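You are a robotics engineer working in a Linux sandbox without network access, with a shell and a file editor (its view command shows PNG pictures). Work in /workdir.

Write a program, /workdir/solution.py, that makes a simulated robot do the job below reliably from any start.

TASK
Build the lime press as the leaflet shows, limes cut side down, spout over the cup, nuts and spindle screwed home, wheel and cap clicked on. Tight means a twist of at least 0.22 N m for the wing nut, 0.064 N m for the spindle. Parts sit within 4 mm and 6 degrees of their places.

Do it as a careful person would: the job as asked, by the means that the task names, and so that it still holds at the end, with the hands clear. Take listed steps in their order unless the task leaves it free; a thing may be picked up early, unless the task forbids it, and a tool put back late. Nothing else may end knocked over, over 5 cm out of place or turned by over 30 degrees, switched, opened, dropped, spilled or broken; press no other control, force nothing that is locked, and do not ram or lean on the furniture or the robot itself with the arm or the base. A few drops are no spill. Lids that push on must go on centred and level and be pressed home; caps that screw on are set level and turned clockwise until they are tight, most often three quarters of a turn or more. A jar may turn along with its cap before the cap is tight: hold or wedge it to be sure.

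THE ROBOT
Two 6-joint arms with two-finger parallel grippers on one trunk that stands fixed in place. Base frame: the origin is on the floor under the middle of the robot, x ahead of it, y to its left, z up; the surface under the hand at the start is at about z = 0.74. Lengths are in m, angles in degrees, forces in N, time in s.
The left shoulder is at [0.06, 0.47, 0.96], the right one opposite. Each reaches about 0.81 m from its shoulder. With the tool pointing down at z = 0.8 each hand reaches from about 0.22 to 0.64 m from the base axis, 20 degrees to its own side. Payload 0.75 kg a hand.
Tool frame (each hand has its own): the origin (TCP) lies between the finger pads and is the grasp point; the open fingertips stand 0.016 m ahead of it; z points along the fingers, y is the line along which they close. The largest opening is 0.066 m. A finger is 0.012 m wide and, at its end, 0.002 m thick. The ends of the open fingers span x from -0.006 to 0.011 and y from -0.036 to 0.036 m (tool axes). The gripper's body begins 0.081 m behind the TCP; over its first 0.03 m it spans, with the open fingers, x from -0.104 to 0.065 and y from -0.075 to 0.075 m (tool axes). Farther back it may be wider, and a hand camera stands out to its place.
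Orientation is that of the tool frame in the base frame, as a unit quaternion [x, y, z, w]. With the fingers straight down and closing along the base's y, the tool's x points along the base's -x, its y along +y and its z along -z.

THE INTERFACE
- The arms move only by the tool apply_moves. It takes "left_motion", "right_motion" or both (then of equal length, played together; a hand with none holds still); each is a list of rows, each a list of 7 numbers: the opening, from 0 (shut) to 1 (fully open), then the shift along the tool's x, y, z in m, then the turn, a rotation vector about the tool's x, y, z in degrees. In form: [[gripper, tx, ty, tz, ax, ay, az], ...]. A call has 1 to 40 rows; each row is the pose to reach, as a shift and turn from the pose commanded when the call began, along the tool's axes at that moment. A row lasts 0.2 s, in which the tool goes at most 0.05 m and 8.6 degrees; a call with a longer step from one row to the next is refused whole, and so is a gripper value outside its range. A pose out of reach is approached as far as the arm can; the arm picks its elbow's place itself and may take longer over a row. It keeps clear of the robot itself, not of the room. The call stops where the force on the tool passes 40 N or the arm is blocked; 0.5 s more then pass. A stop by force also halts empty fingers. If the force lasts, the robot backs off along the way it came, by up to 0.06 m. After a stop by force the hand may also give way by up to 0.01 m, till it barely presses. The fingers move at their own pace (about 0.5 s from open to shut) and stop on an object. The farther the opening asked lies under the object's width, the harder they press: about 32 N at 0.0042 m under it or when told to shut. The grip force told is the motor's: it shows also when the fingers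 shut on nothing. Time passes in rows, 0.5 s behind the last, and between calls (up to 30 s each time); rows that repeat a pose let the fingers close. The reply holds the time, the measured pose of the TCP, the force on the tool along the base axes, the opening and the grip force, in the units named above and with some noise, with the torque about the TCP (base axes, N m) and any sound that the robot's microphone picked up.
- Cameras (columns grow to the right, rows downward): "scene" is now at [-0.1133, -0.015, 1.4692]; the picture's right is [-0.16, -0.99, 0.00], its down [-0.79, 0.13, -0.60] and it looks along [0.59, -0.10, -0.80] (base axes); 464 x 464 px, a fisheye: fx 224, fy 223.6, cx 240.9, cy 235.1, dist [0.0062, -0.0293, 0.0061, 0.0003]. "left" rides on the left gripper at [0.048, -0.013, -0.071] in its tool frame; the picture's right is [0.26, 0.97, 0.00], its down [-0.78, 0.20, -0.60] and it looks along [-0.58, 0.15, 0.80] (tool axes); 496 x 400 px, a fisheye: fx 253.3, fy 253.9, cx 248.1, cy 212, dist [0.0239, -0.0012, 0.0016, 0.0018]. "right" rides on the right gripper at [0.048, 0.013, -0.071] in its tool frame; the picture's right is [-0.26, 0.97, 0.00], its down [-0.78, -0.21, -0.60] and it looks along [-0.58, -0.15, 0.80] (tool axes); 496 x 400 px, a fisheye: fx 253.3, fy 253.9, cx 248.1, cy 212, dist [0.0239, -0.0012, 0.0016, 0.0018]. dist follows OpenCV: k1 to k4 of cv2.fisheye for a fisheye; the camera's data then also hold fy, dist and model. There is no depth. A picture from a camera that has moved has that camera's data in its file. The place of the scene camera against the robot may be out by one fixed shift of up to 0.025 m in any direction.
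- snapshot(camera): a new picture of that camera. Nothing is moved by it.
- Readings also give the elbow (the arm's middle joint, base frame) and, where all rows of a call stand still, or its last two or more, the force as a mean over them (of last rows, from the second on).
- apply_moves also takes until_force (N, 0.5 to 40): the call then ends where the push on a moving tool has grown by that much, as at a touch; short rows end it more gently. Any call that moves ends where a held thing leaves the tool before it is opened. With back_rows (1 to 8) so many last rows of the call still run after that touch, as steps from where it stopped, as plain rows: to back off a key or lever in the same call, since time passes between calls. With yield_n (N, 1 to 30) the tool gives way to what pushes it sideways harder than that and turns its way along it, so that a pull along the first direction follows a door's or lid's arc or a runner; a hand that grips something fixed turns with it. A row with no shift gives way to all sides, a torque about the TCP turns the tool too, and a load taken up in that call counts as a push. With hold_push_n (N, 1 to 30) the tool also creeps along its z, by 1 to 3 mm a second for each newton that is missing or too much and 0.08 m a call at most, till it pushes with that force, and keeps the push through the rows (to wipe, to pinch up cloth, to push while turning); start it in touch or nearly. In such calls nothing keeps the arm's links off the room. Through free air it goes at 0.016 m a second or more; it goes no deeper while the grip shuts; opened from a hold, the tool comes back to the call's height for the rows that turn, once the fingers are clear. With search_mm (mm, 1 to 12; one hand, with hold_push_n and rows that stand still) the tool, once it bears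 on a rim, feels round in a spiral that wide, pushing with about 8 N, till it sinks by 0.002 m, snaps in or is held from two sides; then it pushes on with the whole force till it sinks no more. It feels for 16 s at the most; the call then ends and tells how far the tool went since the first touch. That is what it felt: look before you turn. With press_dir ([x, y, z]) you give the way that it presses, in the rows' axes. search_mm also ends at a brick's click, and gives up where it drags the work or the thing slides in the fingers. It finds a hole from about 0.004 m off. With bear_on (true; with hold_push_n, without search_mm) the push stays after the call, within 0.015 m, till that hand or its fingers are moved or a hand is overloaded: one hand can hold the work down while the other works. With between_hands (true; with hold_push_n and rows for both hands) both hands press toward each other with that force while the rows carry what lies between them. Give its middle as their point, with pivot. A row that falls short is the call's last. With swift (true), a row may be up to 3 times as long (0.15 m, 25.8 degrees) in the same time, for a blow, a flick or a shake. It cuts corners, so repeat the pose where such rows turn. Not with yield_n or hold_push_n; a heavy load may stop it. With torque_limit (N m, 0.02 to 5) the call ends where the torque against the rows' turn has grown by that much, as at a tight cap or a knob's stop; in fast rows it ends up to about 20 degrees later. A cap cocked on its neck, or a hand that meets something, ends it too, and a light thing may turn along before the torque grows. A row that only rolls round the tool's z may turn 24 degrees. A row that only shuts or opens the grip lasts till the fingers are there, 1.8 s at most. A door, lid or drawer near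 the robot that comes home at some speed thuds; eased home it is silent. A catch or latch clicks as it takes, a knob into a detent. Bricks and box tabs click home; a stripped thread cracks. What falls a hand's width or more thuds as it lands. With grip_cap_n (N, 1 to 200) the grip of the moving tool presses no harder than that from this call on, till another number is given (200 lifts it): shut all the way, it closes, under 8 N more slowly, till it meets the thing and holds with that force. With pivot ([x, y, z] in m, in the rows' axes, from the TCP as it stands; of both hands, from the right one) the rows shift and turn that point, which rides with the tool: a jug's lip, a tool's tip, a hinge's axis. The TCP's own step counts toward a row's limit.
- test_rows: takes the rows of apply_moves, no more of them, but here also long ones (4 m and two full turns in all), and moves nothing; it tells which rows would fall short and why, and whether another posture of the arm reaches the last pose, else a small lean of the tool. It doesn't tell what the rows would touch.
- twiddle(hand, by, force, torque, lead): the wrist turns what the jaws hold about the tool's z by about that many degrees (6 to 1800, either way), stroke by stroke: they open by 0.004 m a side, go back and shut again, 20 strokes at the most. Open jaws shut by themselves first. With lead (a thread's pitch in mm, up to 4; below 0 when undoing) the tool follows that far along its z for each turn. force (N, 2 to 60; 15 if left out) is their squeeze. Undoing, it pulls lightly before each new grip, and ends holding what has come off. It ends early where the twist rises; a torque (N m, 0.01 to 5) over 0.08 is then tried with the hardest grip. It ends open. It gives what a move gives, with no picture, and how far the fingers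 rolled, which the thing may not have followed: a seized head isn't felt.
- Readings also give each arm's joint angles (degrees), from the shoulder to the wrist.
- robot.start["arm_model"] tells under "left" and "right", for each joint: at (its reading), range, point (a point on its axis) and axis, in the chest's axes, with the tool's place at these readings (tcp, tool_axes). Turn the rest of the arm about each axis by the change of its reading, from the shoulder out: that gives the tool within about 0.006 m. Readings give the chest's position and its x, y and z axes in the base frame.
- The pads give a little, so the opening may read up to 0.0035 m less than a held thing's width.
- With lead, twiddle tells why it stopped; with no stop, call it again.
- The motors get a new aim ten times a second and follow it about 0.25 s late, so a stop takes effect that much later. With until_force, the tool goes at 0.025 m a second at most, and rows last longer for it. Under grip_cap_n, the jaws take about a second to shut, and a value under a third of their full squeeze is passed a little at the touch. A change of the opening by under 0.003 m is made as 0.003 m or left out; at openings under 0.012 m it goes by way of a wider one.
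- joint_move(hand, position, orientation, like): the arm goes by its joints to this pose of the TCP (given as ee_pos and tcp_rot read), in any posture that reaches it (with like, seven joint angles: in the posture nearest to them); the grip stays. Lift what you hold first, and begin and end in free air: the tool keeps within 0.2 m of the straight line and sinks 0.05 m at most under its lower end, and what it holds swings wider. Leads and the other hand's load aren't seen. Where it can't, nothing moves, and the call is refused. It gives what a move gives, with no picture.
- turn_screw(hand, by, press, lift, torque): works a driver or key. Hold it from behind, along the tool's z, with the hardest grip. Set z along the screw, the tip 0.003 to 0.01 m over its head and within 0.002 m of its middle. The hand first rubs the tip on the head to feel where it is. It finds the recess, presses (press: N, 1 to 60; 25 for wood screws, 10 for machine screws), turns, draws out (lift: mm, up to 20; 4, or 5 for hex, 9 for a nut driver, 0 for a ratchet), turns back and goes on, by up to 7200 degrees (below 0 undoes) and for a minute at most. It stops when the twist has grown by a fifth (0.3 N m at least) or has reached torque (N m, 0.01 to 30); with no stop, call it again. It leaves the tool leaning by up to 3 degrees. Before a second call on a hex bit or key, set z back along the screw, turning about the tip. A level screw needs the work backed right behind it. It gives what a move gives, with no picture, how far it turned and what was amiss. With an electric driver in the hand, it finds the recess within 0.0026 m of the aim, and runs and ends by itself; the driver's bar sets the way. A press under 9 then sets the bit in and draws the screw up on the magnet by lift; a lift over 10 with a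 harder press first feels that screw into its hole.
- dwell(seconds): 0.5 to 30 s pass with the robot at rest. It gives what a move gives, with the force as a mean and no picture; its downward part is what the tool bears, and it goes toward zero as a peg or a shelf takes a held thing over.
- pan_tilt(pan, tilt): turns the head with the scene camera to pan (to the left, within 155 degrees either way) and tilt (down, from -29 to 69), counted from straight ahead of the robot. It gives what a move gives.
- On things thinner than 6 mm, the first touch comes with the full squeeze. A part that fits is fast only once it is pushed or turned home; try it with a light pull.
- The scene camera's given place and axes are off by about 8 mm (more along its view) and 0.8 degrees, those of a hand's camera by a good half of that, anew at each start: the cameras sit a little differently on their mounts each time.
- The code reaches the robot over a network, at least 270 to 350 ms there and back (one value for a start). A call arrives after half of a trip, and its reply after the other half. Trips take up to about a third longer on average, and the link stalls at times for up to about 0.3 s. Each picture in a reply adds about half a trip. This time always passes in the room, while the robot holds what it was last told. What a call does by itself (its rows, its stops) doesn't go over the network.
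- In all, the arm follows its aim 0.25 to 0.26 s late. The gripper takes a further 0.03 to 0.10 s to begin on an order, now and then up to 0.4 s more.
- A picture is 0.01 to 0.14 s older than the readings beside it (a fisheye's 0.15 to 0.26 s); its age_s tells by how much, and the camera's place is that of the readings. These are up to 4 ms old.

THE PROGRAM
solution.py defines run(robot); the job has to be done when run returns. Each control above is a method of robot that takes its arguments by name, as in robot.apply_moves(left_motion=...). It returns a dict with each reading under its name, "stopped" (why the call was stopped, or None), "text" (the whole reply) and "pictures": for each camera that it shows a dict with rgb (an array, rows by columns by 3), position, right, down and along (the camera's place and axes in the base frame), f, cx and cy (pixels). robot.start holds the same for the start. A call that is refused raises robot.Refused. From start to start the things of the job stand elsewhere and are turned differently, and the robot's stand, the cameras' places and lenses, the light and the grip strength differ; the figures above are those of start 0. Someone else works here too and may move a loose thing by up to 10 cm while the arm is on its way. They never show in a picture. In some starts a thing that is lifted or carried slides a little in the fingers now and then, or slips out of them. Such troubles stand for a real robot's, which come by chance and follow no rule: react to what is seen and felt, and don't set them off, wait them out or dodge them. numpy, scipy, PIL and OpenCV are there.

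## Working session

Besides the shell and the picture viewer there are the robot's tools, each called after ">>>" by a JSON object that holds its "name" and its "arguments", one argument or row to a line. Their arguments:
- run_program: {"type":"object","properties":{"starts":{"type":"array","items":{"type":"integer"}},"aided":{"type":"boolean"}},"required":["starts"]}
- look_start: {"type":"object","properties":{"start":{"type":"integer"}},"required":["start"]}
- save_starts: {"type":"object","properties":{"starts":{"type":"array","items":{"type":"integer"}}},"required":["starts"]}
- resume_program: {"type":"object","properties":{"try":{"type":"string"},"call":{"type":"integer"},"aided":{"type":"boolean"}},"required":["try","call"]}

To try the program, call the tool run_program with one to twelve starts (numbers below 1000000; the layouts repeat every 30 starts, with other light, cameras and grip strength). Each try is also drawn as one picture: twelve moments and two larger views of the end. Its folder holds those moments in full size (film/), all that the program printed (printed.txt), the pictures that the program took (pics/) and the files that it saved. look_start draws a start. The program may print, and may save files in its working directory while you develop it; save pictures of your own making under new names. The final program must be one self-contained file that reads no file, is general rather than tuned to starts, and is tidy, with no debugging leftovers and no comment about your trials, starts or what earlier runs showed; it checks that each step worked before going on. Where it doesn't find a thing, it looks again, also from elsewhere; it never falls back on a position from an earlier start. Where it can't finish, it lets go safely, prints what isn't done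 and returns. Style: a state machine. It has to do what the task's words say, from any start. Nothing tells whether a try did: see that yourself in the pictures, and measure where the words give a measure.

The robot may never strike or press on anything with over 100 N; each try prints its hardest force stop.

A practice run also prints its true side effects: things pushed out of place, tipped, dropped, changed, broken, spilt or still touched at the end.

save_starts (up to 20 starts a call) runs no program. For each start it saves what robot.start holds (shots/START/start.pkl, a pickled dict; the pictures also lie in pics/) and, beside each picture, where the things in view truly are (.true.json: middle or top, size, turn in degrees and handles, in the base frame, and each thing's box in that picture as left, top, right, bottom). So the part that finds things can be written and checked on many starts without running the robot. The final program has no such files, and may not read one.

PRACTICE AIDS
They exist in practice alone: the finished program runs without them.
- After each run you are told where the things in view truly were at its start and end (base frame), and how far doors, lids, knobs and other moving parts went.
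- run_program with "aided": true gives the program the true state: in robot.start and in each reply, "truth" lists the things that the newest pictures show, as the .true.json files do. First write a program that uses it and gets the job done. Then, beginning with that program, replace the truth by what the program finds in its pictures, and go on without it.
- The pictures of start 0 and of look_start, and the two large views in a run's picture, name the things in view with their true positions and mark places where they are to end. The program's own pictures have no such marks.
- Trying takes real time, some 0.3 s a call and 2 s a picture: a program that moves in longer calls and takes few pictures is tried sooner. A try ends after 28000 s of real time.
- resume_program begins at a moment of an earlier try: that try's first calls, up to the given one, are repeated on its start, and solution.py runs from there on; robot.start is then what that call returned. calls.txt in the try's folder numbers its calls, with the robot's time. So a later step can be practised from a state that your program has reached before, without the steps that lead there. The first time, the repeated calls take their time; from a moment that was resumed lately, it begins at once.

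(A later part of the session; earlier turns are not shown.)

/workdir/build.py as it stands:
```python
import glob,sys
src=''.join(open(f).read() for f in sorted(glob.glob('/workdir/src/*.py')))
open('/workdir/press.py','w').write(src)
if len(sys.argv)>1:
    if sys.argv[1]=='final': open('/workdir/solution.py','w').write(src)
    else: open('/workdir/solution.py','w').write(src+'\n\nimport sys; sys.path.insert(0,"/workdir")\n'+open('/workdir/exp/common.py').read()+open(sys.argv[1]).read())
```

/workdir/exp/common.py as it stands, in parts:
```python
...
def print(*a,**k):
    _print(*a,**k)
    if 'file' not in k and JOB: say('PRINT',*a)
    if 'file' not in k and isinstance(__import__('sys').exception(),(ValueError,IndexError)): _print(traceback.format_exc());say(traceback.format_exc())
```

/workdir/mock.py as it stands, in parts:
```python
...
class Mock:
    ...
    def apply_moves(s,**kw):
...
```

```bash
cd /workdir; cat src/40_fit.py; cat src/50_find.py
```

```text
# ---------------------------------------------------------------- fitting shapes to pictures

def hidden_by(things, eye, points):
    hidden = np.zeros(len(points), bool)
    for thing in things:
        back = inverse(thing.frame)
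        hidden |= thing.kind.hides(carry(back, eye), carry(back, points))
    return hidden


def seen_edges(shape, frame, view, blockers=(), most=260):
    """Where a placed shape's edges show: their points, pixels and normals in the picture."""
    eye = carry(inverse(frame), view.eye)
    local, steps = shape.outline(eye)
    points = carry(frame, local)
    pixels = view.pixels(points)
    along = view.pixels(carry(frame, local + 0.1 * steps)) - pixels
    run = np.cumsum(10 * length(along) * view.shows(pixels))
    kept = np.diff(np.floor(run / max(1.5, run.max(initial=0) / most / 1.3)), prepend=0) > 0
    kept[kept] = ~shape.hides(eye, local[kept])
    kept[kept] = ~hidden_by([*blockers, *view.load], view.eye, points[kept])
    return points[kept], pixels[kept], unit(along[kept])[:, ::-1] * [-1, 1]


class Probe:
    """The edges that views should show of a placed shape, and how they shift with a small move of it."""

    def __init__(self, shape, frame, views, blockers, most=260):
        self.frame, self.pivot, self.scans, slopes = frame, carry(frame, shape.middle), [], [np.zeros((0, 6))]
        for view in views:
            points, pixels, normals = seen_edges(shape, frame, view, blockers, most)
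            if len(points):
                shift = ((view.pixels(points + 1e-4 * np.eye(3)[:, None]) - pixels) * normals).sum(-1).T / 1e-4
                slopes.append(np.hstack([shift, np.cross(points - self.pivot, shift)]))
                self.scans.append((view, pixels, normals))
        self.slope = np.concatenate(slopes)

    def strength(self, offsets):
        return np.concatenate([view.edge_strength(pixels, normals, offsets) for view, pixels, normals in self.scans])

    def moved(self, step):
        return pose(self.pivot) @ twist(step) @ pose(-self.pivot) @ self.frame

    def best_move(self, spread, tries=1200):
        """Of many random moves within a spread (6 x n), the one that puts the most edges on edges, and its merit."""
        draws = np.random.default_rng(0).uniform(-1, 1, (spread.shape[1], tries))
        draws[:, 0] = 0
        shifts = (self.slope @ spread).astype(np.float32) @ draws.astype(np.float32)
        reach = float(np.clip(np.percentile(np.abs(shifts[:, :50]).max(1), 90), 2, 60))
        strength = self.strength(np.linspace(-reach, reach, 2 * int(reach) + 21)).astype(np.float32)
        count = strength.shape[1]
        strength = cv2.GaussianBlur(strength, (0, 1), count / 30) - cv2.GaussianBlur(strength, (0, 1), count / 8)
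        index = np.clip((shifts / reach + 1) * (count - 1) / 2 + 0.5, 0, count - 1).astype(np.int32)
        merit = np.take_along_axis(strength, index, 1).sum(0) / (len(index) + 15)
        return spread @ draws[:, merit.argmax()], merit.max()

    def refined(self, spread, gone):
        """The move onto the nearest edges and their agreement with it; gone is the move made so far."""
        offsets = np.arange(-3, 3.01, 0.2)
        strength = self.strength(offsets)
        peaks = np.where((strength >= np.roll(strength, 1, 1)) & (strength > np.roll(strength, -1, 1)), strength, 0)
        peaks[:, [0, -1]] = 0
        slope, x = self.slope @ spread, np.zeros(spread.shape[1])
        made = np.linalg.lstsq(spread, gone, rcond=None)[0]
        for window in (1.5, 1.2, 1.0, 0.8, 0.7, 0.7):
            votes = peaks * np.exp(-0.5 * ((offsets - (slope @ x)[:, None]) / window) ** 2)
            weighted = slope.T * votes.max(1) ** 2
            doubt = 2 + 0.08 * (votes.max(1) ** 2).sum()
            x = np.linalg.solve(weighted @ slope + doubt * np.eye(len(x)),
                                weighted @ offsets[votes.argmax(1)] - doubt * made)
        return spread @ x, votes.max(1)


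def freedom(shift, lift, tilt, spin):
    """How far a thing may be from where it is thought: sideways and up in mm, tilted and spun in degrees."""
    return np.diag([shift * MM, shift * MM, lift * MM, tilt * DEG, tilt * DEG, spin * DEG])


def fit_pose(shape, frame, views, spread, blockers=(), search=(1, 0.4, 0.15)):
    """Moves a placed shape, within a spread, onto the views' edges; gives its frame and a score from 0 to 1."""
    gone, agreement = np.zeros(6), [0]
    for share in (*search, None, None):
        probe = Probe(shape, frame, views, blockers, 260 if share is None else 120)
        if len(probe.slope) < 12:
            return frame, 0.0
        if share is None:
            step, agreement = probe.refined(spread, gone)
        else:
            step, _ = probe.best_move(spread * share)
        frame, gone = probe.moved(step), gone + step
    return frame, float(np.sum(agreement) / (len(agreement) + 15))


# ---------------------------------------------------------------- finding things

CELL = 1.5 * MM
WORK_AREA = np.array([[0.13, -0.68], [0.85, 0.76]])
SURE, DOUBTFUL = 0.28, 0.2
SEARCH_ORDER = [("base",), ("leaflet", "rack", "board"),
                ("pan", "ring", "plate", "sieve", "crossbar", "lime", "wheel", "strainer", "cup", "cap", "sleeve"),
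                ("washer", "spindle", "nut")]


def free_sight(view, tall):
    """From 0 to 1, how far each pixel is from the fingers and from the given tall things."""
    mask = view.clear_mask.copy()
    for thing in tall:
        cover = np.zeros_like(mask)
        columns, rows = np.clip(view.pixels(thing.points), 0, np.array(mask.shape[::-1]) - 1).astype(int).T
        cover[rows, columns] = 1
        cover = cv2.dilate(cover, np.ones((9, 9), np.uint8))
        mask[cv2.erode(cover, np.ones((5, 5), np.uint8)) > 0] = 0
    return np.minimum(cv2.distanceTransform(mask, cv2.DIST_L2, 3) / 10, 1) ** 2 + 1e-5 * view.clear_mask


class Chart:
    """The table as seen from above, put together from views, sharp at one height."""

    def __init__(self, views, level, area, tall):
        self.low, self.level = area[0], level
        xs, ys = (np.arange(low, high, CELL) for low, high in area.T)
        grid = np.stack(np.broadcast_arrays(xs[:, None], ys, TABLE + level), -1)
        coarse = cv2.resize(grid, None, fx=0.25, fy=0.25)
        total, most = np.full((*grid.shape[:2], 4), 1e-20, np.float32), 0
        for view in views:
            sight = view.eye - coarse
            weight = unit(sight)[..., 2] ** 10 / (length(sight) / 0.3) ** 6
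            fine = cv2.resize(np.dstack([view.pixels(coarse), weight]).astype(np.float32), grid.shape[1::-1])
            most = most + fine[..., 2] * view.sample(view.clear_mask * 255, fine[..., :2])
            weight = fine[..., 2] * view.sample(free_sight(view, tall).astype(np.float32), fine[..., :2])
            total += view.sample(cv2.cvtColor(view.rgb, cv2.COLOR_RGB2RGBA), fine[..., :2]) * weight[..., None]
        self.image = total[..., :3] / total[..., 3:] * 255
        self.tints = tints(self.image, 61)
        xx, xy, yy = cv2.split(edge_tensor(self.image))
        strength = np.hypot(xx - yy, 2 * xy) ** 0.5 + 1e-9
        self.edges = np.dstack([yy - xx, 2 * xy]) / (strength * (strength + 0.03))[..., None]
        blind = cv2.dilate((total[..., 3] < 1e-3 * most).astype(np.uint8), np.ones((3, 3), np.uint8)) > 0
        self.edges[blind] = 0
        clutter = cv2.GaussianBlur(length(self.edges), (0, 0), 3) - length(cv2.GaussianBlur(self.edges, (0, 0), 3))
        self.tints["steel"] = 0.3 * self.tints["steel"] * ~blind + above(clutter, 0.22, 0.3)

    def stencil(self, kind, axes, cell):
        """What edges and colour to expect of a thing with these axes, around its middle."""
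        frame = kind.resting(axes, np.zeros(2), 0)
        eye = carry(inverse(frame), 20 * Z)
        points, steps = kind.outline(eye)
        heights = np.abs(carry(frame, points)[:, 2] - self.level)
        kept = heights < heights.min() + 12 * MM
        kept[kept] = ~kind.hides(eye, points[kept])
        points, steps = carry(frame, points[kept]), steps[kept] @ axes.T
        body = carry(frame, kind.points)
        half = int(np.abs(body[:, :2]).max() / cell) + 5
        stencil = np.zeros((2 * half + 1, 2 * half + 1, 3), np.float32)
        doubled, share = 2 * bearing(steps), length(steps[:, :2]) / length(steps[:, :2]).sum()
        np.add.at(stencil, tuple(np.round(points[:, :2] / cell).astype(int).T + half),
                  np.column_stack([-np.cos(doubled), -np.sin(doubled), 0 * share]) * share[:, None])
        inside = np.zeros(stencil.shape[:2], np.uint8)
        inside[tuple(np.round(body[:, :2] / cell).astype(int).T + half)] = 1
        inside = cv2.morphologyEx(inside, cv2.MORPH_CLOSE, np.ones((3, 3), np.uint8))
        border = cv2.dilate(inside, np.ones((7, 7), np.uint8)) - inside
        stencil[..., 2] = 0.5 * (inside / inside.sum() - 0.8 * border / border.sum())
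        return stencil

    def guesses(self, kind, rest):
        """Frames where the chart looks like a thing lying in one way, with their scores, the best first."""
        shrink = 3 if kind.radius > 0.12 else 2 if kind.radius > 0.04 else 1
        cell = CELL * shrink
        layers = cv2.GaussianBlur(np.dstack([self.edges, self.tints[kind.colour]]), (0, 0), 0.8 * shrink)
        layers = layers[::shrink, ::shrink].copy()
        sweep = kind.sweep if rest[2, 2] > 0.99 else 2 * np.pi
        yaws = np.linspace(-sweep / 2, sweep / 2, int(sweep * kind.radius / cell / 3) + 1, endpoint=False)
        best, best_yaw = np.full(layers.shape[:2], -1, np.float32), np.zeros(layers.shape[:2])
        for yaw in yaws:
            stencil = self.stencil(kind, turn(Z, yaw) @ rest, cell)
            padded = cv2.copyMakeBorder(layers, *[len(stencil) // 2] * 4, cv2.BORDER_CONSTANT)
            score = cv2.matchTemplate(padded, stencil, cv2.TM_CCORR)
            best_yaw[score > best] = yaw
            best = np.maximum(best, score)
        peaks = np.argwhere((best == cv2.dilate(best, np.ones((11, 11), np.uint8))) & (best > 0.08))
        return [(best[i, j], kind.resting(turn(Z, best_yaw[i, j]) @ rest, self.low + np.array([i, j]) * cell))
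                for i, j in peaks]


def best_views(views, thing, others, count=4):
    """The views that show a thing best: near, and with little of it hidden."""
    points = thing.points[::len(thing.kind.points) // 40 + 1]
    worth = np.array([view.shows(view.pixels(points)).mean() / length(view.eye - thing.middle) ** 2 for view in views])
    for index in np.argsort(-worth)[:2 * count]:
        worth[index] *= 1 - hidden_by(others, views[index].eye, points).mean()
        worth[index] *= 1e3
    return [views[index] for index in np.argsort(-worth)[:count] if worth[index] > 0.1 * worth.max()]


def colour_agreement(thing, views, others):
    """The share of a thing's visible surface that has its colour."""
    stride = len(thing.kind.points) // 150 + 1
    points, normals = thing.points[::stride], thing.kind.normals[::stride] @ thing.frame[:3, :3].T
    found = [0.0]
    for view in views:
        seen = points[((unit(view.eye - points) * normals).sum(1) > 0.3) & view.shows(view.pixels(points))]
        seen = seen[~hidden_by([thing, *others], view.eye, seen)]
        if len(seen):
            found += list(view.sample(view.tints[thing.kind.colour], view.pixels(seen)[None])[0])
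    return float(np.mean(found))


def overlaps(thing, other):
    """Whether a thing's middle lies where another thing is."""
    if other.name in ("rack", "board") and thing.kind.small:
        return False
    if thing.name == "leaflet":
        return thing.middle[0] < other.middle[0] and other.name == "base"
    gap = length((other.points - thing.middle)[:, :2]).min()
    half_width = np.ptp(other.kind.corners, axis=0)[:2].min() / 2
    return gap < 6 * MM or length(thing.middle[:2] - other.middle[:2]) < min(0.8 * half_width, 0.05)


def aim_spout(pan, views):
    """Turns a fitted pan about its axis to where the pictures show its spout."""
    spout, frames = Shape(*SPOUT), [pan.frame @ pose(axes=turn(Z, yaw * DEG)) for yaw in range(0, 360, 3)]
    probes = [Probe(spout, frame, views, (), 80) for frame in frames]
    scores = [probe.strength(np.arange(-1.5, 2)).max(1).sum() / (len(probe.slope) + 30) if probe.scans else 0
              for probe in probes]
    pan.frame = frames[np.argmax(scores)]


def judge(thing, views, others, spread=None):
    """Fits a thing to the views that show it best and tells how well its edges and colour agree."""
    near = [other for other in others if other is not thing
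            and (other.name == "base" or length(other.middle - thing.middle) < 0.2)]
    good = best_views(views, thing, near)
    if spread is None:
        spread = freedom(6, 8, 14, 14) if thing.kind.small else freedom(8, 2, 1, 4)
    thing.frame, score = fit_pose(thing.kind, thing.frame, good, spread, near)
    return score * min(1.0, (0.3 if thing.kind.small else 0.7) + 4 * colour_agreement(thing, good, near))


def explore(thing, views, others):
    """Tries a small thing in every way that it may lie at its place, keeps the best and gives its score."""
    near = [other for other in others if other is not thing and length(other.middle - thing.middle) < 0.15]
    good, kind, options = best_views(views, thing, near, 3), thing.kind, []
    for rest in kind.rests:
        sweep = kind.sweep if rest[2, 2] > 0.99 else 2 * np.pi
        for yaw in np.arange(0, sweep + DEG, 20 * DEG):
            frame = kind.resting(turn(Z, yaw) @ rest, thing.middle, support_under(thing, others))
            probe = Probe(kind, frame, good, near, 70)
            if len(probe.slope) > 12:
                step, merit = probe.best_move(freedom(0.45 * kind.radius / MM, 5, 10, 11), 3000)
                options.append((merit, Thing(thing.name, probe.moved(step))))
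    rivals = [thing] + [option for _, option in sorted(options, key=lambda pair: -pair[0])[:4]]
    scores = [judge(rival, views, [other for other in others if other is not thing]) for rival in rivals]
    thing.frame = rivals[np.argmax(scores)].frame
    return max(scores)


def sightings(name, count, views, known, chart_at):
    """Fitted things of a kind beside the known ones, with their scores."""
    kind, found = KINDS[name], []
    for rest in kind.rests:
        levels = [kind.level] if rest[2, 2] > 0.99 else [8 * MM, 18 * MM]
        guesses, tried = [guess for level in levels for guess in chart_at(level).guesses(kind, rest)], []
        for _, frame in sorted(guesses, key=lambda guess: -guess[0]):
            thing = Thing(name, frame)
            if any(length(thing.middle - spot) < 9 * MM for spot in tried) or any(overlaps(thing, o) for o in known):
                continue
            tried.append(thing.middle)
            thing.frame = shifted(frame, Z * (support_under(thing, known) - TABLE))
            thing.score = judge(thing, views, known)
            found.append(thing)
            if len(tried) >= count + (2 if kind.radius > 0.1 else 5):
                break
    found.sort(key=lambda thing: -thing.score)
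    if len(kind.rests) > 1:
        for thing in found[:count + 5]:
            sure = [other for other in found if other.score > SURE]
            if len(assign([name] * count, sure, known)) < count and not any(overlaps(thing, other) for other in sure):
                thing.score = explore(thing, views, known)
    return found


def assign(names, seen, known):
    """Shares the spots where something is seen out among the names, so that the scores add up highest."""
    spots = []
    for thing in sorted(seen, key=lambda thing: -thing.score):
        rivals = [spot[thing.name] for spot in spots if thing.name in spot]
        if thing.score > DOUBTFUL and not any(overlaps(thing, other) for other in known + rivals):
            spot = next((spot for spot in spots if length(thing.middle[:2] - spot["middle"])
                         < 0.6 * min(thing.kind.radius, spot["radius"])), None)
            if spot is None:
                spots.append(spot := {"middle": thing.middle[:2], "radius": thing.kind.radius})
            spot.setdefault(thing.name, thing)
    table = np.array([[spot[name].score if name in spot else 0 for spot in spots] for name in names])
    rows, columns = linear_sum_assignment(table.reshape(len(names), len(spots)), maximize=True)
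    return [spots[column][names[row]] for row, column in zip(rows, columns) if table[row, column] > 0]


def find(names, views, known, area):
    """The things, one for each of the names if it is seen, that the views show beside the known ones."""
    found, charts = [], {}
    for group in SEARCH_ORDER:
        there = known + found
        masked = [thing for thing in there if thing.name not in ("rack", "board")]

        def chart_at(level):
            if (level, len(masked)) not in charts:
                charts[level, len(masked)] = Chart(views, level, area, masked)
            return charts[level, len(masked)]

        seen = [thing for name in group if name in names
                for thing in sightings(name, names.count(name), views, there, chart_at)]
        for thing in assign([name for name in names if name in group], seen, there):
            if thing.name == "pan":
                aim_spout(thing, best_views(views, thing, there))
                judge(thing, views, there)
            found.append(thing)
    return found


def support_under(thing, known):
    """The height of the table, or of the fixture, under a thing's middle."""
    heights = [TABLE]
    for other in known:
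        if other.name in ("rack", "board") and thing.kind.small:
            points = other.points
            heights += list(np.minimum(points[length((points - thing.middle)[:, :2]) < 4 * MM, 2], TABLE + 16 * MM))
    return max(heights)


def table_edge(views):
    """The x of the table's front edge, where the bright wood begins."""
    chart = Chart(views, 0, np.array([[0.1, -0.3], [0.4, 0.4]]), [])
    tone = np.log(chart.image[..., 1] + 20)
    bright = np.median(tone[-30:], 0)
    rise = np.median((tone[8:] - tone[:-8]) * (tone[8:] > bright - 0.3), 1)
    return 0.1 + CELL * (np.convolve(rise, np.ones(5), "same").argmax() + 4)
```

```bash
cd /workdir; for d in runs/*; do f=$(ls -tr $d/pics/*.png 2>/dev/null | head -1); l=$(ls -t $d/pics/*.png 2>/dev/null | head -1); [ -n "$f" ] && echo $d $(stat -c %y $f | cut -c9-19) $(stat -c %y $l | cut -c9-19) $(wc -l < $d/calls.txt); done | head -60; cat tmp/dry2_2.txt | cut -c1-150
```

```text
runs/003_start0 01 00:00:00 01 00:00:00
runs/004_start0 01 00:00:00 01 00:00:00 4
runs/005_start14 01 00:00:00 01 00:00:00 159
runs/006_start14 01 00:00:00 01 00:00:00 90
runs/007_start0 01 00:00:00 01 00:00:00 38
runs/007_start14 01 00:00:00 01 00:00:00 38
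runs/008_start0 01 00:00:00 01 00:00:00 47
runs/009_start0 01 00:00:00 01 00:00:00 104
runs/010_start0 01 00:00:00 01 00:00:00 44
runs/011_start1 01 00:00:00 01 00:00:00 38
runs/011_start10 01 00:00:00 01 00:00:00 38
runs/011_start11 01 00:00:00 01 00:00:00 38
runs/011_start12 01 00:00:00 01 00:00:00 38
runs/011_start2 01 00:00:00 01 00:00:00 38
runs/011_start3 01 00:00:00 01 00:00:00 38
runs/011_start4 01 00:00:00 01 00:00:00 38
runs/011_start5 01 00:00:00 01 00:00:00 38
runs/011_start6 01 00:00:00 01 00:00:00 38
runs/011_start7 01 00:00:00 01 00:00:00 38
runs/011_start8 01 00:00:00 01 00:00:00 38
runs/011_start9 01 00:00:00 01 00:00:00 38
runs/012_start13 01 00:00:00 01 00:00:00 38
runs/012_start15 01 00:00:00 01 00:00:00 38
runs/012_start16 01 00:00:00 01 00:00:00 38
runs/012_start17 01 00:00:00 01 00:00:00 38
runs/012_start18 01 00:00:00 01 00:00:00 38
runs/012_start19 01 00:00:00 01 00:00:00 38
runs/012_start20 01 00:00:00 01 00:00:00 38
runs/012_start21 01 00:00:00 01 00:00:00 38
runs/012_start22 01 00:00:00 01 00:00:00 38
runs/012_start23 01 00:00:00 01 00:00:00 38
runs/012_start24 01 00:00:00 01 00:00:00 38
runs/012_start25 01 00:00:00 01 00:00:00 38
runs/013_start26 01 00:00:00 01 00:00:00 38
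runs/013_start27 01 00:00:00 01 00:00:00 38
runs/013_start28 01 00:00:00 01 00:00:00 38
runs/013_start29 01 00:00:00 01 00:00:00 38
runs/014_start0 01 00:00:00 01 00:00:00 11
runs/015_start0 01 00:00:00 01 00:00:00 404
runs/016_start0 01 00:00:00 01 00:00:00 194
runs/017_start0 01 00:00:00 01 00:00:00 82
runs/018_start0 01 00:00:00 01 00:00:00 174
runs/019_start0 01 00:00:00 01 00:00:00 99
runs/020_start0 01 00:00:00 01 00:00:00 151
runs/021_start0 01 00:00:00 01 00:00:00 291
runs/022_start0 01 00:00:00 01 00:00:00 310
runs/023_start0 01 00:00:00 01 00:00:00 235
runs/024_start0 01 00:00:00 01 00:00:00 578
runs/025_start0 01 00:00:00 01 00:00:00 1131
runs/026_start0 01 00:00:00 01 00:00:00 983
runs/027_start0 01 00:00:00 01 00:00:00 1238
runs/028_start0 01 00:00:00 01 00:00:00 1152
runs/029_start0 01 00:00:00 01 00:00:00 1282
runs/030_start33 01 00:00:00 01 00:00:00 388
runs/031_start47 01 00:00:00 01 00:00:00 1416
runs/032_start55 01 00:00:00 01 00:00:00 1025
runs/033_start46 01 00:00:00 01 00:00:00 1105
runs/034_start50 01 00:00:00 01 00:00:00 1151
runs/035_start58 01 00:00:00 01 00:00:00 1058
runs/036_start59 01 00:00:00 01 00:00:00 1129
8: plateL strainerL nutL50 || [0.43 0.2 ] 150 nutR60 spindleL55 capR58!-1 34 58s
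29: panL || [0.46 0.18] 140 sleeveR50 nutR50 nutR50 spindleL45 capR58 34 107s
0: panL || [0.46 0.2 ] 142 nutR50 nutR50 spindleL45 32 98s
1: panL plateL || [0.43 0.2 ] 146 nutR50 nutR60 spindleL55 34 95s
2: panL plateL strainerL || [0.42 0.21] 163 nutR60 nutR50 spindleL45 36 79s
3: panL plateL spindleR30 || [0.46 0.18] 140 nutL50 nutR50 spindleL45 34 91s
4: panL plateL strainerL || [0.39 0.2 ] -67 cupR nutR50 nutR55 spindleL45 36 93s
5: panL plateL || [0.43 0.2 ] 145 nutR50 nutR60 spindleL45 34 78s
6: panL plateL strainerL || [0.43 0.18] 140 cupR nutR50 nutR50 spindleL45 38 97s
7: panL plateL || [0.43 0.2 ] 154 cupR sleeveR60 nutR50 nutR50 spindleL45 34 87s
9: plateL strainerL || [0.36 0.2 ] -170 nutR50 nutR50 spindleL50 33 71s
10: || [0.45 0.2 ] 145 nutL60 nutR50 spindleL45 32 66s
11: panL plateL || [0.45 0.2 ] 150 nutR50 nutR50 spindleL45 33 89s
12: panL plateL strainerL || [0.33 0.14] 102 nutR50 nutR50 spindleL45 37 107s
13: panL plateL || [0.43 0.2 ] 150 nutR50 nutR50 spindleL45 34 75s
14: panL plateL strainerL || [0.4  0.21] 171 nutR!0 nutR50 nutR60 spindleL45 34 71s
15: strainerL || [0.37 0.15] -75 nutR50 nutR50 spindleL45 32 60s
16: panL spindleR || [0.46 0.18] 140 nutR50 nutR50 nutR50 spindleL45 34 98s
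17: panL || [0.46 0.2 ] 148 nutR50 nutR50 spindleL45 33 93s
18: panL plateL strainerL || [0.42 0.2 ] 159 nutR50 nutR50 spindleL45 36 105s
19: || [0.42 0.16] 132 nutR50 nutR50 spindleL45 32 62s
20: panL plateL strainerL spindleL || [0.43 0.16] 149 cupR nutR50 nutL50 spindleL55 38 86s
21: plateL || [0.37 0.16] 134 nutR50 nutR60 spindleR45 spindleL50 34 69s
22: panL plateL || [0.42 0.2 ] 158 cupR nutR60 nutR50 spindleL45 35 92s
23: panL plateL || [0.46 0.2 ] 150 nutR50 nutR50 spindleL45 33 88s
24: panL plateL || [0.43 0.2 ] 152 cupR sleeveR50 nutR50 nutR50 spindleL45 36 93s
25: missing ['cap'] strainerL || [0.33 0.12] -90 nutR50 spindleL45 32 62s
26: panL plateL || [0.43 0.2 ] 149 nutR60 nutR50 spindleL45 34 79sbash: runs/003_start0/calls.txt: No such file or directory
```

```bash
cd /workdir; cat > solution.py <<'E'
def run(robot):
    row = [[1, 0, 0, 0.001 * (i % 2), 0, 0, 0] for i in range(40)]
    for _ in range(4):
        robot.apply_moves(left_motion=row)
E
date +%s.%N > /tmp/t0
```

```text
(no output)
```

>>> {"name": "run_program", "arguments": {
  "starts": [0]
}}

```text
start 0: the program ran to its end; ended at 35 s after 4 calls; force stops 0; side effects: none; picture: runs/039_start0/film.png
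truly, at the start (base frame, m): screw press base middle [0.397, 0.083, 0.837], turned -88.0 degrees; juice cup middle [0.22, -0.076, 0.76], turned 32.0 degrees; pip strainer middle [0.262, 0.252, 0.751], turned -103.0 degrees; juice pan middle [0.433, 0.302, 0.754], turned -85.0 degrees; slotted press ring middle [0.464, 0.468, 0.765], turned 86.0 degrees; brass sieve middle [0.311, 0.543, 0.752], turned -69.0 degrees; lime half middle [0.226, 0.108, 0.753], turned 24.0 degrees; lime half middle [0.223, -0.21, 0.761], turned 65.0 degrees; lime half middle [0.446, -0.39, 0.753], turned 23.0 degrees; press plate middle [0.237, 0.391, 0.759], turned -97.0 degrees; crossbar middle [0.365, -0.211, 0.75], turned -90.0 degrees; brass sleeve middle [0.54, 0.011, 0.765], turned 100.0 degrees; washer middle [0.447, -0.22, 0.757], turned -90.0 degrees; brass sleeve middle [0.316, -0.175, 0.765], turned 30.0 degrees; washer middle [0.447, -0.26, 0.757], turned -90.0 degrees; wing nut middle [0.369, -0.455, 0.748], turned -150.0 degrees
truly, at the end (base frame, m): screw press base middle [0.397, 0.083, 0.837], turned -88.0 degrees; juice cup middle [0.22, -0.076, 0.76], turned 32.0 degrees; pip strainer middle [0.262, 0.252, 0.751], turned -103.0 degrees; juice pan middle [0.433, 0.302, 0.754], turned -85.0 degrees; slotted press ring middle [0.464, 0.468, 0.765], turned 86.0 degrees; brass sieve middle [0.311, 0.543, 0.752], turned -69.0 degrees; lime half middle [0.226, 0.108, 0.753], turned 24.0 degrees; lime half middle [0.223, -0.21, 0.761], turned 65.0 degrees; lime half middle [0.446, -0.39, 0.753], turned 23.0 degrees; press plate middle [0.237, 0.391, 0.759], turned -97.0 degrees; crossbar middle [0.365, -0.211, 0.75], turned -90.0 degrees; brass sleeve middle [0.54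, 0.011, 0.765], turned 100.0 degrees; washer middle [0.447, -0.22, 0.757], turned -90.0 degrees; brass sleeve middle [0.316, -0.175, 0.765], turned 30.0 degrees; washer middle [0.447, -0.26, 0.757], turned -90.0 degrees; wing nut middle [0.369, -0.455, 0.748], turned -150.0 degrees
```

```bash
echo "$(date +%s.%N) - $(cat /tmp/t0)" | bc -l 2>/dev/null || python3 -c "import time;print(time.time()-float(open('/tmp/t0').read()))"; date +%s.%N > /tmp/t0
```

```text
41.53626108169556
```

>>> {"name": "run_program", "arguments": {
  "starts": [0,1,2]
}}

```text
start 0: the program ran to its end; ended at 35 s after 4 calls; force stops 0; side effects: none; picture: runs/040_start0/film.png
truly, at the start (base frame, m): screw press base middle [0.397, 0.083, 0.837], turned -88.0 degrees; juice cup middle [0.22, -0.076, 0.76], turned 32.0 degrees; pip strainer middle [0.262, 0.252, 0.751], turned -103.0 degrees; juice pan middle [0.433, 0.302, 0.754], turned -85.0 degrees; slotted press ring middle [0.464, 0.468, 0.765], turned 86.0 degrees; brass sieve middle [0.311, 0.543, 0.752], turned -69.0 degrees; lime half middle [0.226, 0.108, 0.753], turned 24.0 degrees; lime half middle [0.223, -0.21, 0.761], turned 65.0 degrees; lime half middle [0.446, -0.39, 0.753], turned 23.0 degrees; press plate middle [0.237, 0.391, 0.759], turned -97.0 degrees; crossbar middle [0.365, -0.211, 0.75], turned -90.0 degrees; brass sleeve middle [0.54, 0.011, 0.765], turned 100.0 degrees; washer middle [0.447, -0.22, 0.757], turned -90.0 degrees; brass sleeve middle [0.316, -0.175, 0.765], turned 30.0 degrees; washer middle [0.447, -0.26, 0.757], turned -90.0 degrees; wing nut middle [0.369, -0.455, 0.748], turned -150.0 degrees
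truly, at the end (base frame, m): screw press base middle [0.397, 0.083, 0.837], turned -88.0 degrees; juice cup middle [0.22, -0.076, 0.76], turned 32.0 degrees; pip strainer middle [0.262, 0.252, 0.751], turned -103.0 degrees; juice pan middle [0.433, 0.302, 0.754], turned -85.0 degrees; slotted press ring middle [0.464, 0.468, 0.765], turned 86.0 degrees; brass sieve middle [0.311, 0.543, 0.752], turned -69.0 degrees; lime half middle [0.226, 0.108, 0.753], turned 24.0 degrees; lime half middle [0.223, -0.21, 0.761], turned 65.0 degrees; lime half middle [0.446, -0.39, 0.753], turned 23.0 degrees; press plate middle [0.237, 0.391, 0.759], turned -97.0 degrees; crossbar middle [0.365, -0.211, 0.75], turned -90.0 degrees; brass sleeve middle [0.54, 0.011, 0.765], turned 100.0 degrees; washer middle [0.447, -0.22, 0.757], turned -90.0 degrees; brass sleeve middle [0.316, -0.175, 0.765], turned 30.0 degrees; washer middle [0.447, -0.26, 0.757], turned -90.0 degrees; wing nut middle [0.369, -0.455, 0.748], turned -150.0 degrees

start 1: the program ran to its end; ended at 36 s after 4 calls; force stops 0; side effects: none; picture: runs/040_start1/film.png
truly, at the start (base frame, m): screw press base middle [0.436, -0.009, 0.837], turned -94.0 degrees; juice cup middle [0.253, -0.038, 0.76], turned -22.0 degrees; pip strainer middle [0.268, 0.084, 0.751], turned -160.0 degrees; juice pan middle [0.481, 0.216, 0.754], turned -91.0 degrees; slotted press ring middle [0.632, 0.4, 0.765], turned -65.0 degrees; brass sieve middle [0.393, 0.457, 0.752], turned 61.0 degrees; lime half middle [0.29, -0.527, 0.753], turned -19.0 degrees; lime half middle [0.244, -0.332, 0.757], turned 13.0 degrees; lime half middle [0.404, -0.497, 0.753], turned 62.0 degrees; press plate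 middle [0.291, 0.249, 0.759], turned -120.0 degrees; crossbar middle [0.384, -0.291, 0.75], turned -83.0 degrees; brass sleeve middle [0.584, -0.033, 0.765], turned 145.0 degrees; washer middle [0.497, -0.32, 0.757], turned -90.0 degrees; brass sleeve middle [0.576, -0.237, 0.773], turned -76.0 degrees; washer middle [0.497, -0.36, 0.757], turned -90.0 degrees; wing nut middle [0.444, -0.332, 0.748], turned -83.0 degrees
truly, at the end (base frame, m): screw press base middle [0.436, -0.009, 0.837], turned -94.0 degrees; juice cup middle [0.253, -0.038, 0.76], turned -22.0 degrees; pip strainer middle [0.268, 0.084, 0.751], turned -160.0 degrees; juice pan middle [0.481, 0.216, 0.754], turned -91.0 degrees; slotted press ring middle [0.632, 0.4, 0.765], turned -65.0 degrees; brass sieve middle [0.393, 0.457, 0.752], turned 61.0 degrees; lime half middle [0.29, -0.527, 0.753], turned -19.0 degrees; lime half middle [0.244, -0.332, 0.757], turned 13.0 degrees; lime half middle [0.404, -0.497, 0.753], turned 62.0 degrees; press plate middle [0.291, 0.249, 0.759], turned -120.0 degrees; crossbar middle [0.384, -0.291, 0.75], turned -83.0 degrees; brass sleeve middle [0.584, -0.033, 0.765], turned 145.0 degrees; washer middle [0.497, -0.32, 0.757], turned -90.0 degrees; brass sleeve middle [0.576, -0.237, 0.773], turned -76.0 degrees; washer middle [0.497, -0.36, 0.757], turned -90.0 degrees; wing nut middle [0.444, -0.332, 0.748], turned -83.0 degrees

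start 2: the program ran to its end; ended at 36 s after 4 calls; force stops 0; side effects: none; picture: runs/040_start2/film.png
truly, at the start (base frame, m): screw press base middle [0.52, 0.08, 0.837], turned -86.0 degrees; juice cup middle [0.308, 0.012, 0.76], turned -81.0 degrees; pip strainer middle [0.338, 0.208, 0.751], turned 26.0 degrees; juice pan middle [0.564, 0.305, 0.754], turned -91.0 degrees; slotted press ring middle [0.683, 0.475, 0.765], turned -68.0 degrees; brass sieve middle [0.427, 0.514, 0.752], turned 55.0 degrees; lime half middle [0.372, -0.39, 0.753], turned 163.0 degrees; lime half middle [0.387, -0.184, 0.761], turned -140.0 degrees; lime half middle [0.292, -0.324, 0.753], turned -98.0 degrees; press plate middle [0.382, 0.352, 0.759], turned -82.0 degrees; crossbar middle [0.48, -0.326, 0.75], turned 91.0 degrees; brass sleeve middle [0.464, -0.097, 0.765], turned -164.0 degrees; washer middle [0.547, -0.22, 0.757], turned -90.0 degrees; brass sleeve middle [0.613, -0.241, 0.773], turned -54.0 degrees; washer middle [0.547, -0.26, 0.757], turned -90.0 degrees; wing nut middle [0.342, -0.074, 0.748], turned 80.0 degrees
truly, at the end (base frame, m): screw press base middle [0.52, 0.08, 0.837], turned -86.0 degrees; juice cup middle [0.308, 0.012, 0.76], turned -81.0 degrees; pip strainer middle [0.338, 0.208, 0.751], turned 26.0 degrees; juice pan middle [0.564, 0.305, 0.754], turned -91.0 degrees; slotted press ring middle [0.683, 0.475, 0.765], turned -68.0 degrees; brass sieve middle [0.427, 0.514, 0.752], turned 55.0 degrees; lime half middle [0.372, -0.39, 0.753], turned 163.0 degrees; lime half middle [0.387, -0.184, 0.761], turned -140.0 degrees; lime half middle [0.292, -0.324, 0.753], turned -98.0 degrees; press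 plate middle [0.382, 0.352, 0.759], turned -82.0 degrees; crossbar middle [0.48, -0.326, 0.75], turned 91.0 degrees; brass sleeve middle [0.464, -0.097, 0.765], turned -164.0 degrees; washer middle [0.547, -0.22, 0.757], turned -90.0 degrees; brass sleeve middle [0.613, -0.241, 0.773], turned -54.0 degrees; washer middle [0.547, -0.26, 0.757], turned -90.0 degrees; wing nut middle [0.342, -0.074, 0.748], turned 80.0 degrees
```

```bash
python3 -c "import time;print(time.time()-float(open('/tmp/t0').read()))"
```

```text
33.19290351867676
```

```bash
cd /workdir; cat exp/full.py; cat cfg.sh; free -m; nproc
```

```text
def run(robot):
    job,state,cfg=begin(robot)
    def stop(job,state):
        return state.__name__==cfg.get('at','insert') and job.transfer.thing.name==cfg.get('until') or job.troubles>cfg.get('troubles',99)
    drive(job,state,stop)
    print('clock',job.arms[0].reply['clock'],'calls',job.robot.n,'cpu',round(time.process_time()),'real',round(time.time()-T0))
echo "$1" > /workdir/tmp/cfg.json; cd /workdir && python3 build.py ${2:-exp/full.py}
               total        used        free      shared  buff/cache   available
Mem:            3984         329        3285          13         601        3655
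Swap:              0           0           0
2
```

```bash
cd /workdir; ls exp; cat exp/harness.py 2>/dev/null || cat exp/h*.py | head -120; cat build.py
```

```text
close0.py
common.py
drag.py
fric.py
fric2.py
fric3.py
full.py
prec.py
selfie.py
survey.py
x1.py
x2.py
x3.py
x4.py
import glob,sys
src=''.join(open(f).read() for f in sorted(glob.glob('/workdir/src/*.py')))
open('/workdir/press.py','w').write(src)
if len(sys.argv)>1:
    if sys.argv[1]=='final': open('/workdir/solution.py','w').write(src)
    else: open('/workdir/solution.py','w').write(src+'\n\nimport sys; sys.path.insert(0,"/workdir")\n'+open('/workdir/exp/common.py').read()+open(sys.argv[1]).read())cat: 'exp/h*.py': No such file or directory
```

```bash
cd /workdir; cat exp/common.py
```

```text
# ---- practice harness
import dev,time,pickle,os,json,traceback
np.set_printoptions(precision=1,suppress=True,linewidth=200)
T0=time.time();TR=open('trace.txt','w');JOB=None;FITS=open('fits.pkl','wb')
def say(*a):
    r=JOB.robot;print(f'{r.n} {max(x.reply["clock"] for x in JOB.arms):.0f}s/{time.time()-T0:.0f}',*a,file=TR,flush=True)
def sounds(arm):
    return [l for l in arm.reply['text'].split('\n') if l and not l.startswith(('left','right','clock','chest','head','stops so'))]
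_look=Arm.look
def look(arm):
    v=_look(arm);v.n=JOB.robot.n;return v
Arm.look=look
_refit=refit
def refit(thing,views,others,*spread,**kw):
    f0=thing.frame;t0=time.process_time();s=_refit(thing,views,others,*spread,**kw);T=views[-1].tool
    d=carry(thing.frame,thing.kind.middle)-carry(f0,thing.kind.middle);r=rotation_vector(thing.frame[:3,:3]@f0[:3,:3].T)
    held=thing is JOB.held
    say('   fit','HELD' if held else '',thing.name,[v.n for v in views],f'{s:.2f}',T[:3,:3].T@d*1e3,T[:3,:3].T@r/DEG,f'{time.process_time()-t0:.1f}s')
    pickle.dump(dict(name=thing.name,held=held,views=[(v.n,v.frame,v.tool,v.opening,v.arm.side,v.arm.mount) for v in views],start=f0,frame=thing.frame,score=s,spread=spread,others=[(o.name,o.frame) for o in others if o is not thing]),FITS);FITS.flush()
    return s
_follow=Arm.follow
def follow(arm,path,rest=1,free=True,**kw):
    st=_follow(arm,path,rest,free,**kw);g=arm.tool_at(np.asarray(path)[-1]);e=inverse(g)@arm.tool
    say('  ',arm.side[0],len(path),'' if free else 'TOUCH',g[:3,3]*1e3,'err',e[:3,3]*1e3,rotation_vector(e[:3,:3])/DEG,'F',arm.force,f'op{arm.opening*1e3:.1f}',st or '',sounds(arm) or '')
    return st
Arm.follow=follow
_open=Arm.set_opening
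def set_opening(arm,w,*a,**kw):
    t=arm.tool;_open(arm,w,*a,**kw);say('  ',arm.side[0],f'open {w*1e3:.1f} -> {arm.opening*1e3:.1f} sq{arm.squeeze:.0f} moved',(inverse(t)@arm.tool)[:3,3]*1e3,sounds(arm) or '')
Arm.set_opening=set_opening
_roll=Arm.roll
def roll(arm,angle,step,advance=0.,**kw):
    q=arm.motor[5];st=_roll(arm,angle,step,advance,**kw);m=np.array(arm.reply[arm.side+'_moment'])
    say(f'   roll {angle/DEG:.0f}@{step/DEG:.0f} q6 {q/DEG:.0f}->{arm.motor[5]/DEG:.0f} z{(arm.tool[2,3]-TABLE)*1e3:.1f} Mz{m[2]:.2f} Fz{arm.force[2]:.1f} op{arm.opening*1e3:.1f}',(st or '')[:70],sounds(arm)[1 if st else 0:] or '');return st
Arm.roll=roll
def dump(job,state):
    class Pk(pickle.Pickler):
        def persistent_id(s,o):
            if o is job.robot: return 'robot'
            if isinstance(o,Seat): return ('seat',SEATS.index(o))
            if isinstance(o,Grasp): return next(('grasp',k,g.index(o)) for k,g in GRASPS.items() if o in g)
            if isinstance(o,(Arm,Thing,Transfer,Grasp,View,Lost,Failed)): return None
        def reducer_override(s,o):
            if isinstance(o,type) and o.__name__ in ('Arm','Thing','Transfer','Grasp','View'): return (dev.klass,(o.__name__,))
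            return NotImplemented
    d={k:v for k,v in job.__dict__.items() if k not in('views','trouble') and not callable(v)}
    Pk(open(f'ck_{job.robot.n}.pkl','wb')).dump((state.__name__ if state else None,d))
def restore(job,f):
    dev.CLASSES.update(Arm=Arm,Thing=Thing,Transfer=Transfer,Grasp=Grasp,View=View)
    class Un(pickle.Unpickler):
        def persistent_load(s,p): return job.robot if p=='robot' else SEATS[p[1]] if p[0]=='seat' else GRASPS[p[1]][p[2]]
    name,d=Un(open(f,'rb')).load();job.__dict__.update(d)
    for a in job.arms:
        a.snapped=False
        if a.learnt_lag.ndim==2: a.learnt_lag=np.zeros(6);a.adrift=True
        if 'clock' in job.robot.start: a.take_reading(job.robot.start)
    return getattr(job,name) if name else None
def begin(robot):
    global JOB
    cfg=json.load(open('/workdir/tmp/cfg.json'));robot=dev.Log(robot)
    if cfg.get('resume'):
        d=dev.rundir(cfg['resume'][0]);n=cfg['resume'][1]
        s0=pickle.load(open('/workdir/shots/0/start.pkl','rb'))
        now=robot.start;robot.start=s0;JOB=Job(robot);robot.start=now;robot.n=n
        state=restore(JOB,f'{d}/ck_{n}.pkl');JOB.troubles=0;JOB.__dict__.update(cfg.get('set',{}))
        return JOB,getattr(JOB,cfg['state']) if 'state' in cfg else state,cfg
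    JOB=Job(robot);return JOB,JOB.survey,cfg
def drive(job,state,stop=lambda job,state:False):
    while state and not stop(job,state):
        t=job.transfer;t0=time.process_time()
        say('STATE',state.__name__,*((t.arm.side,t.thing.name,'seat' if t.seat else 'stage',t.grasp and f'w{t.grasp.width*1e3:.0f} lean{angle_between(t.grasp.tool[:3,2],-Z)/DEG:.0f}') if t and state.__name__ not in('choose','drag','locate','search') else ()))
        try: name=state.__name__;state=job.step(state)
        except Exception: print(traceback.format_exc());say(traceback.format_exc());return None
        if name in('locate',): say([(t.name,round(t.score,2)) for t in job.things if t.score<.33],'missing',job.missing())
        if name=='centre': say('CENTRE',*[f'{t.name}{t.seat.offset(t,job.base)}' for t in job.things if t.name in NUDGES])
        if name=='check' and state.__name__=='choose':
            off=inverse(t.seat.on(job.base)@t.end_turn)@t.thing.frame;say('CHECK',t.thing.name,off[:3,3]*1e3,rotation_vector(off[:3,:3])/DEG,bool(t.thing.seat))
        dump(job,state)
    return state
_print=print
def print(*a,**k):
    _print(*a,**k)
    if 'file' not in k and JOB: say('PRINT',*a)
    if 'file' not in k and isinstance(__import__('sys').exception(),(ValueError,IndexError)): _print(traceback.format_exc());say(traceback.format_exc())
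```

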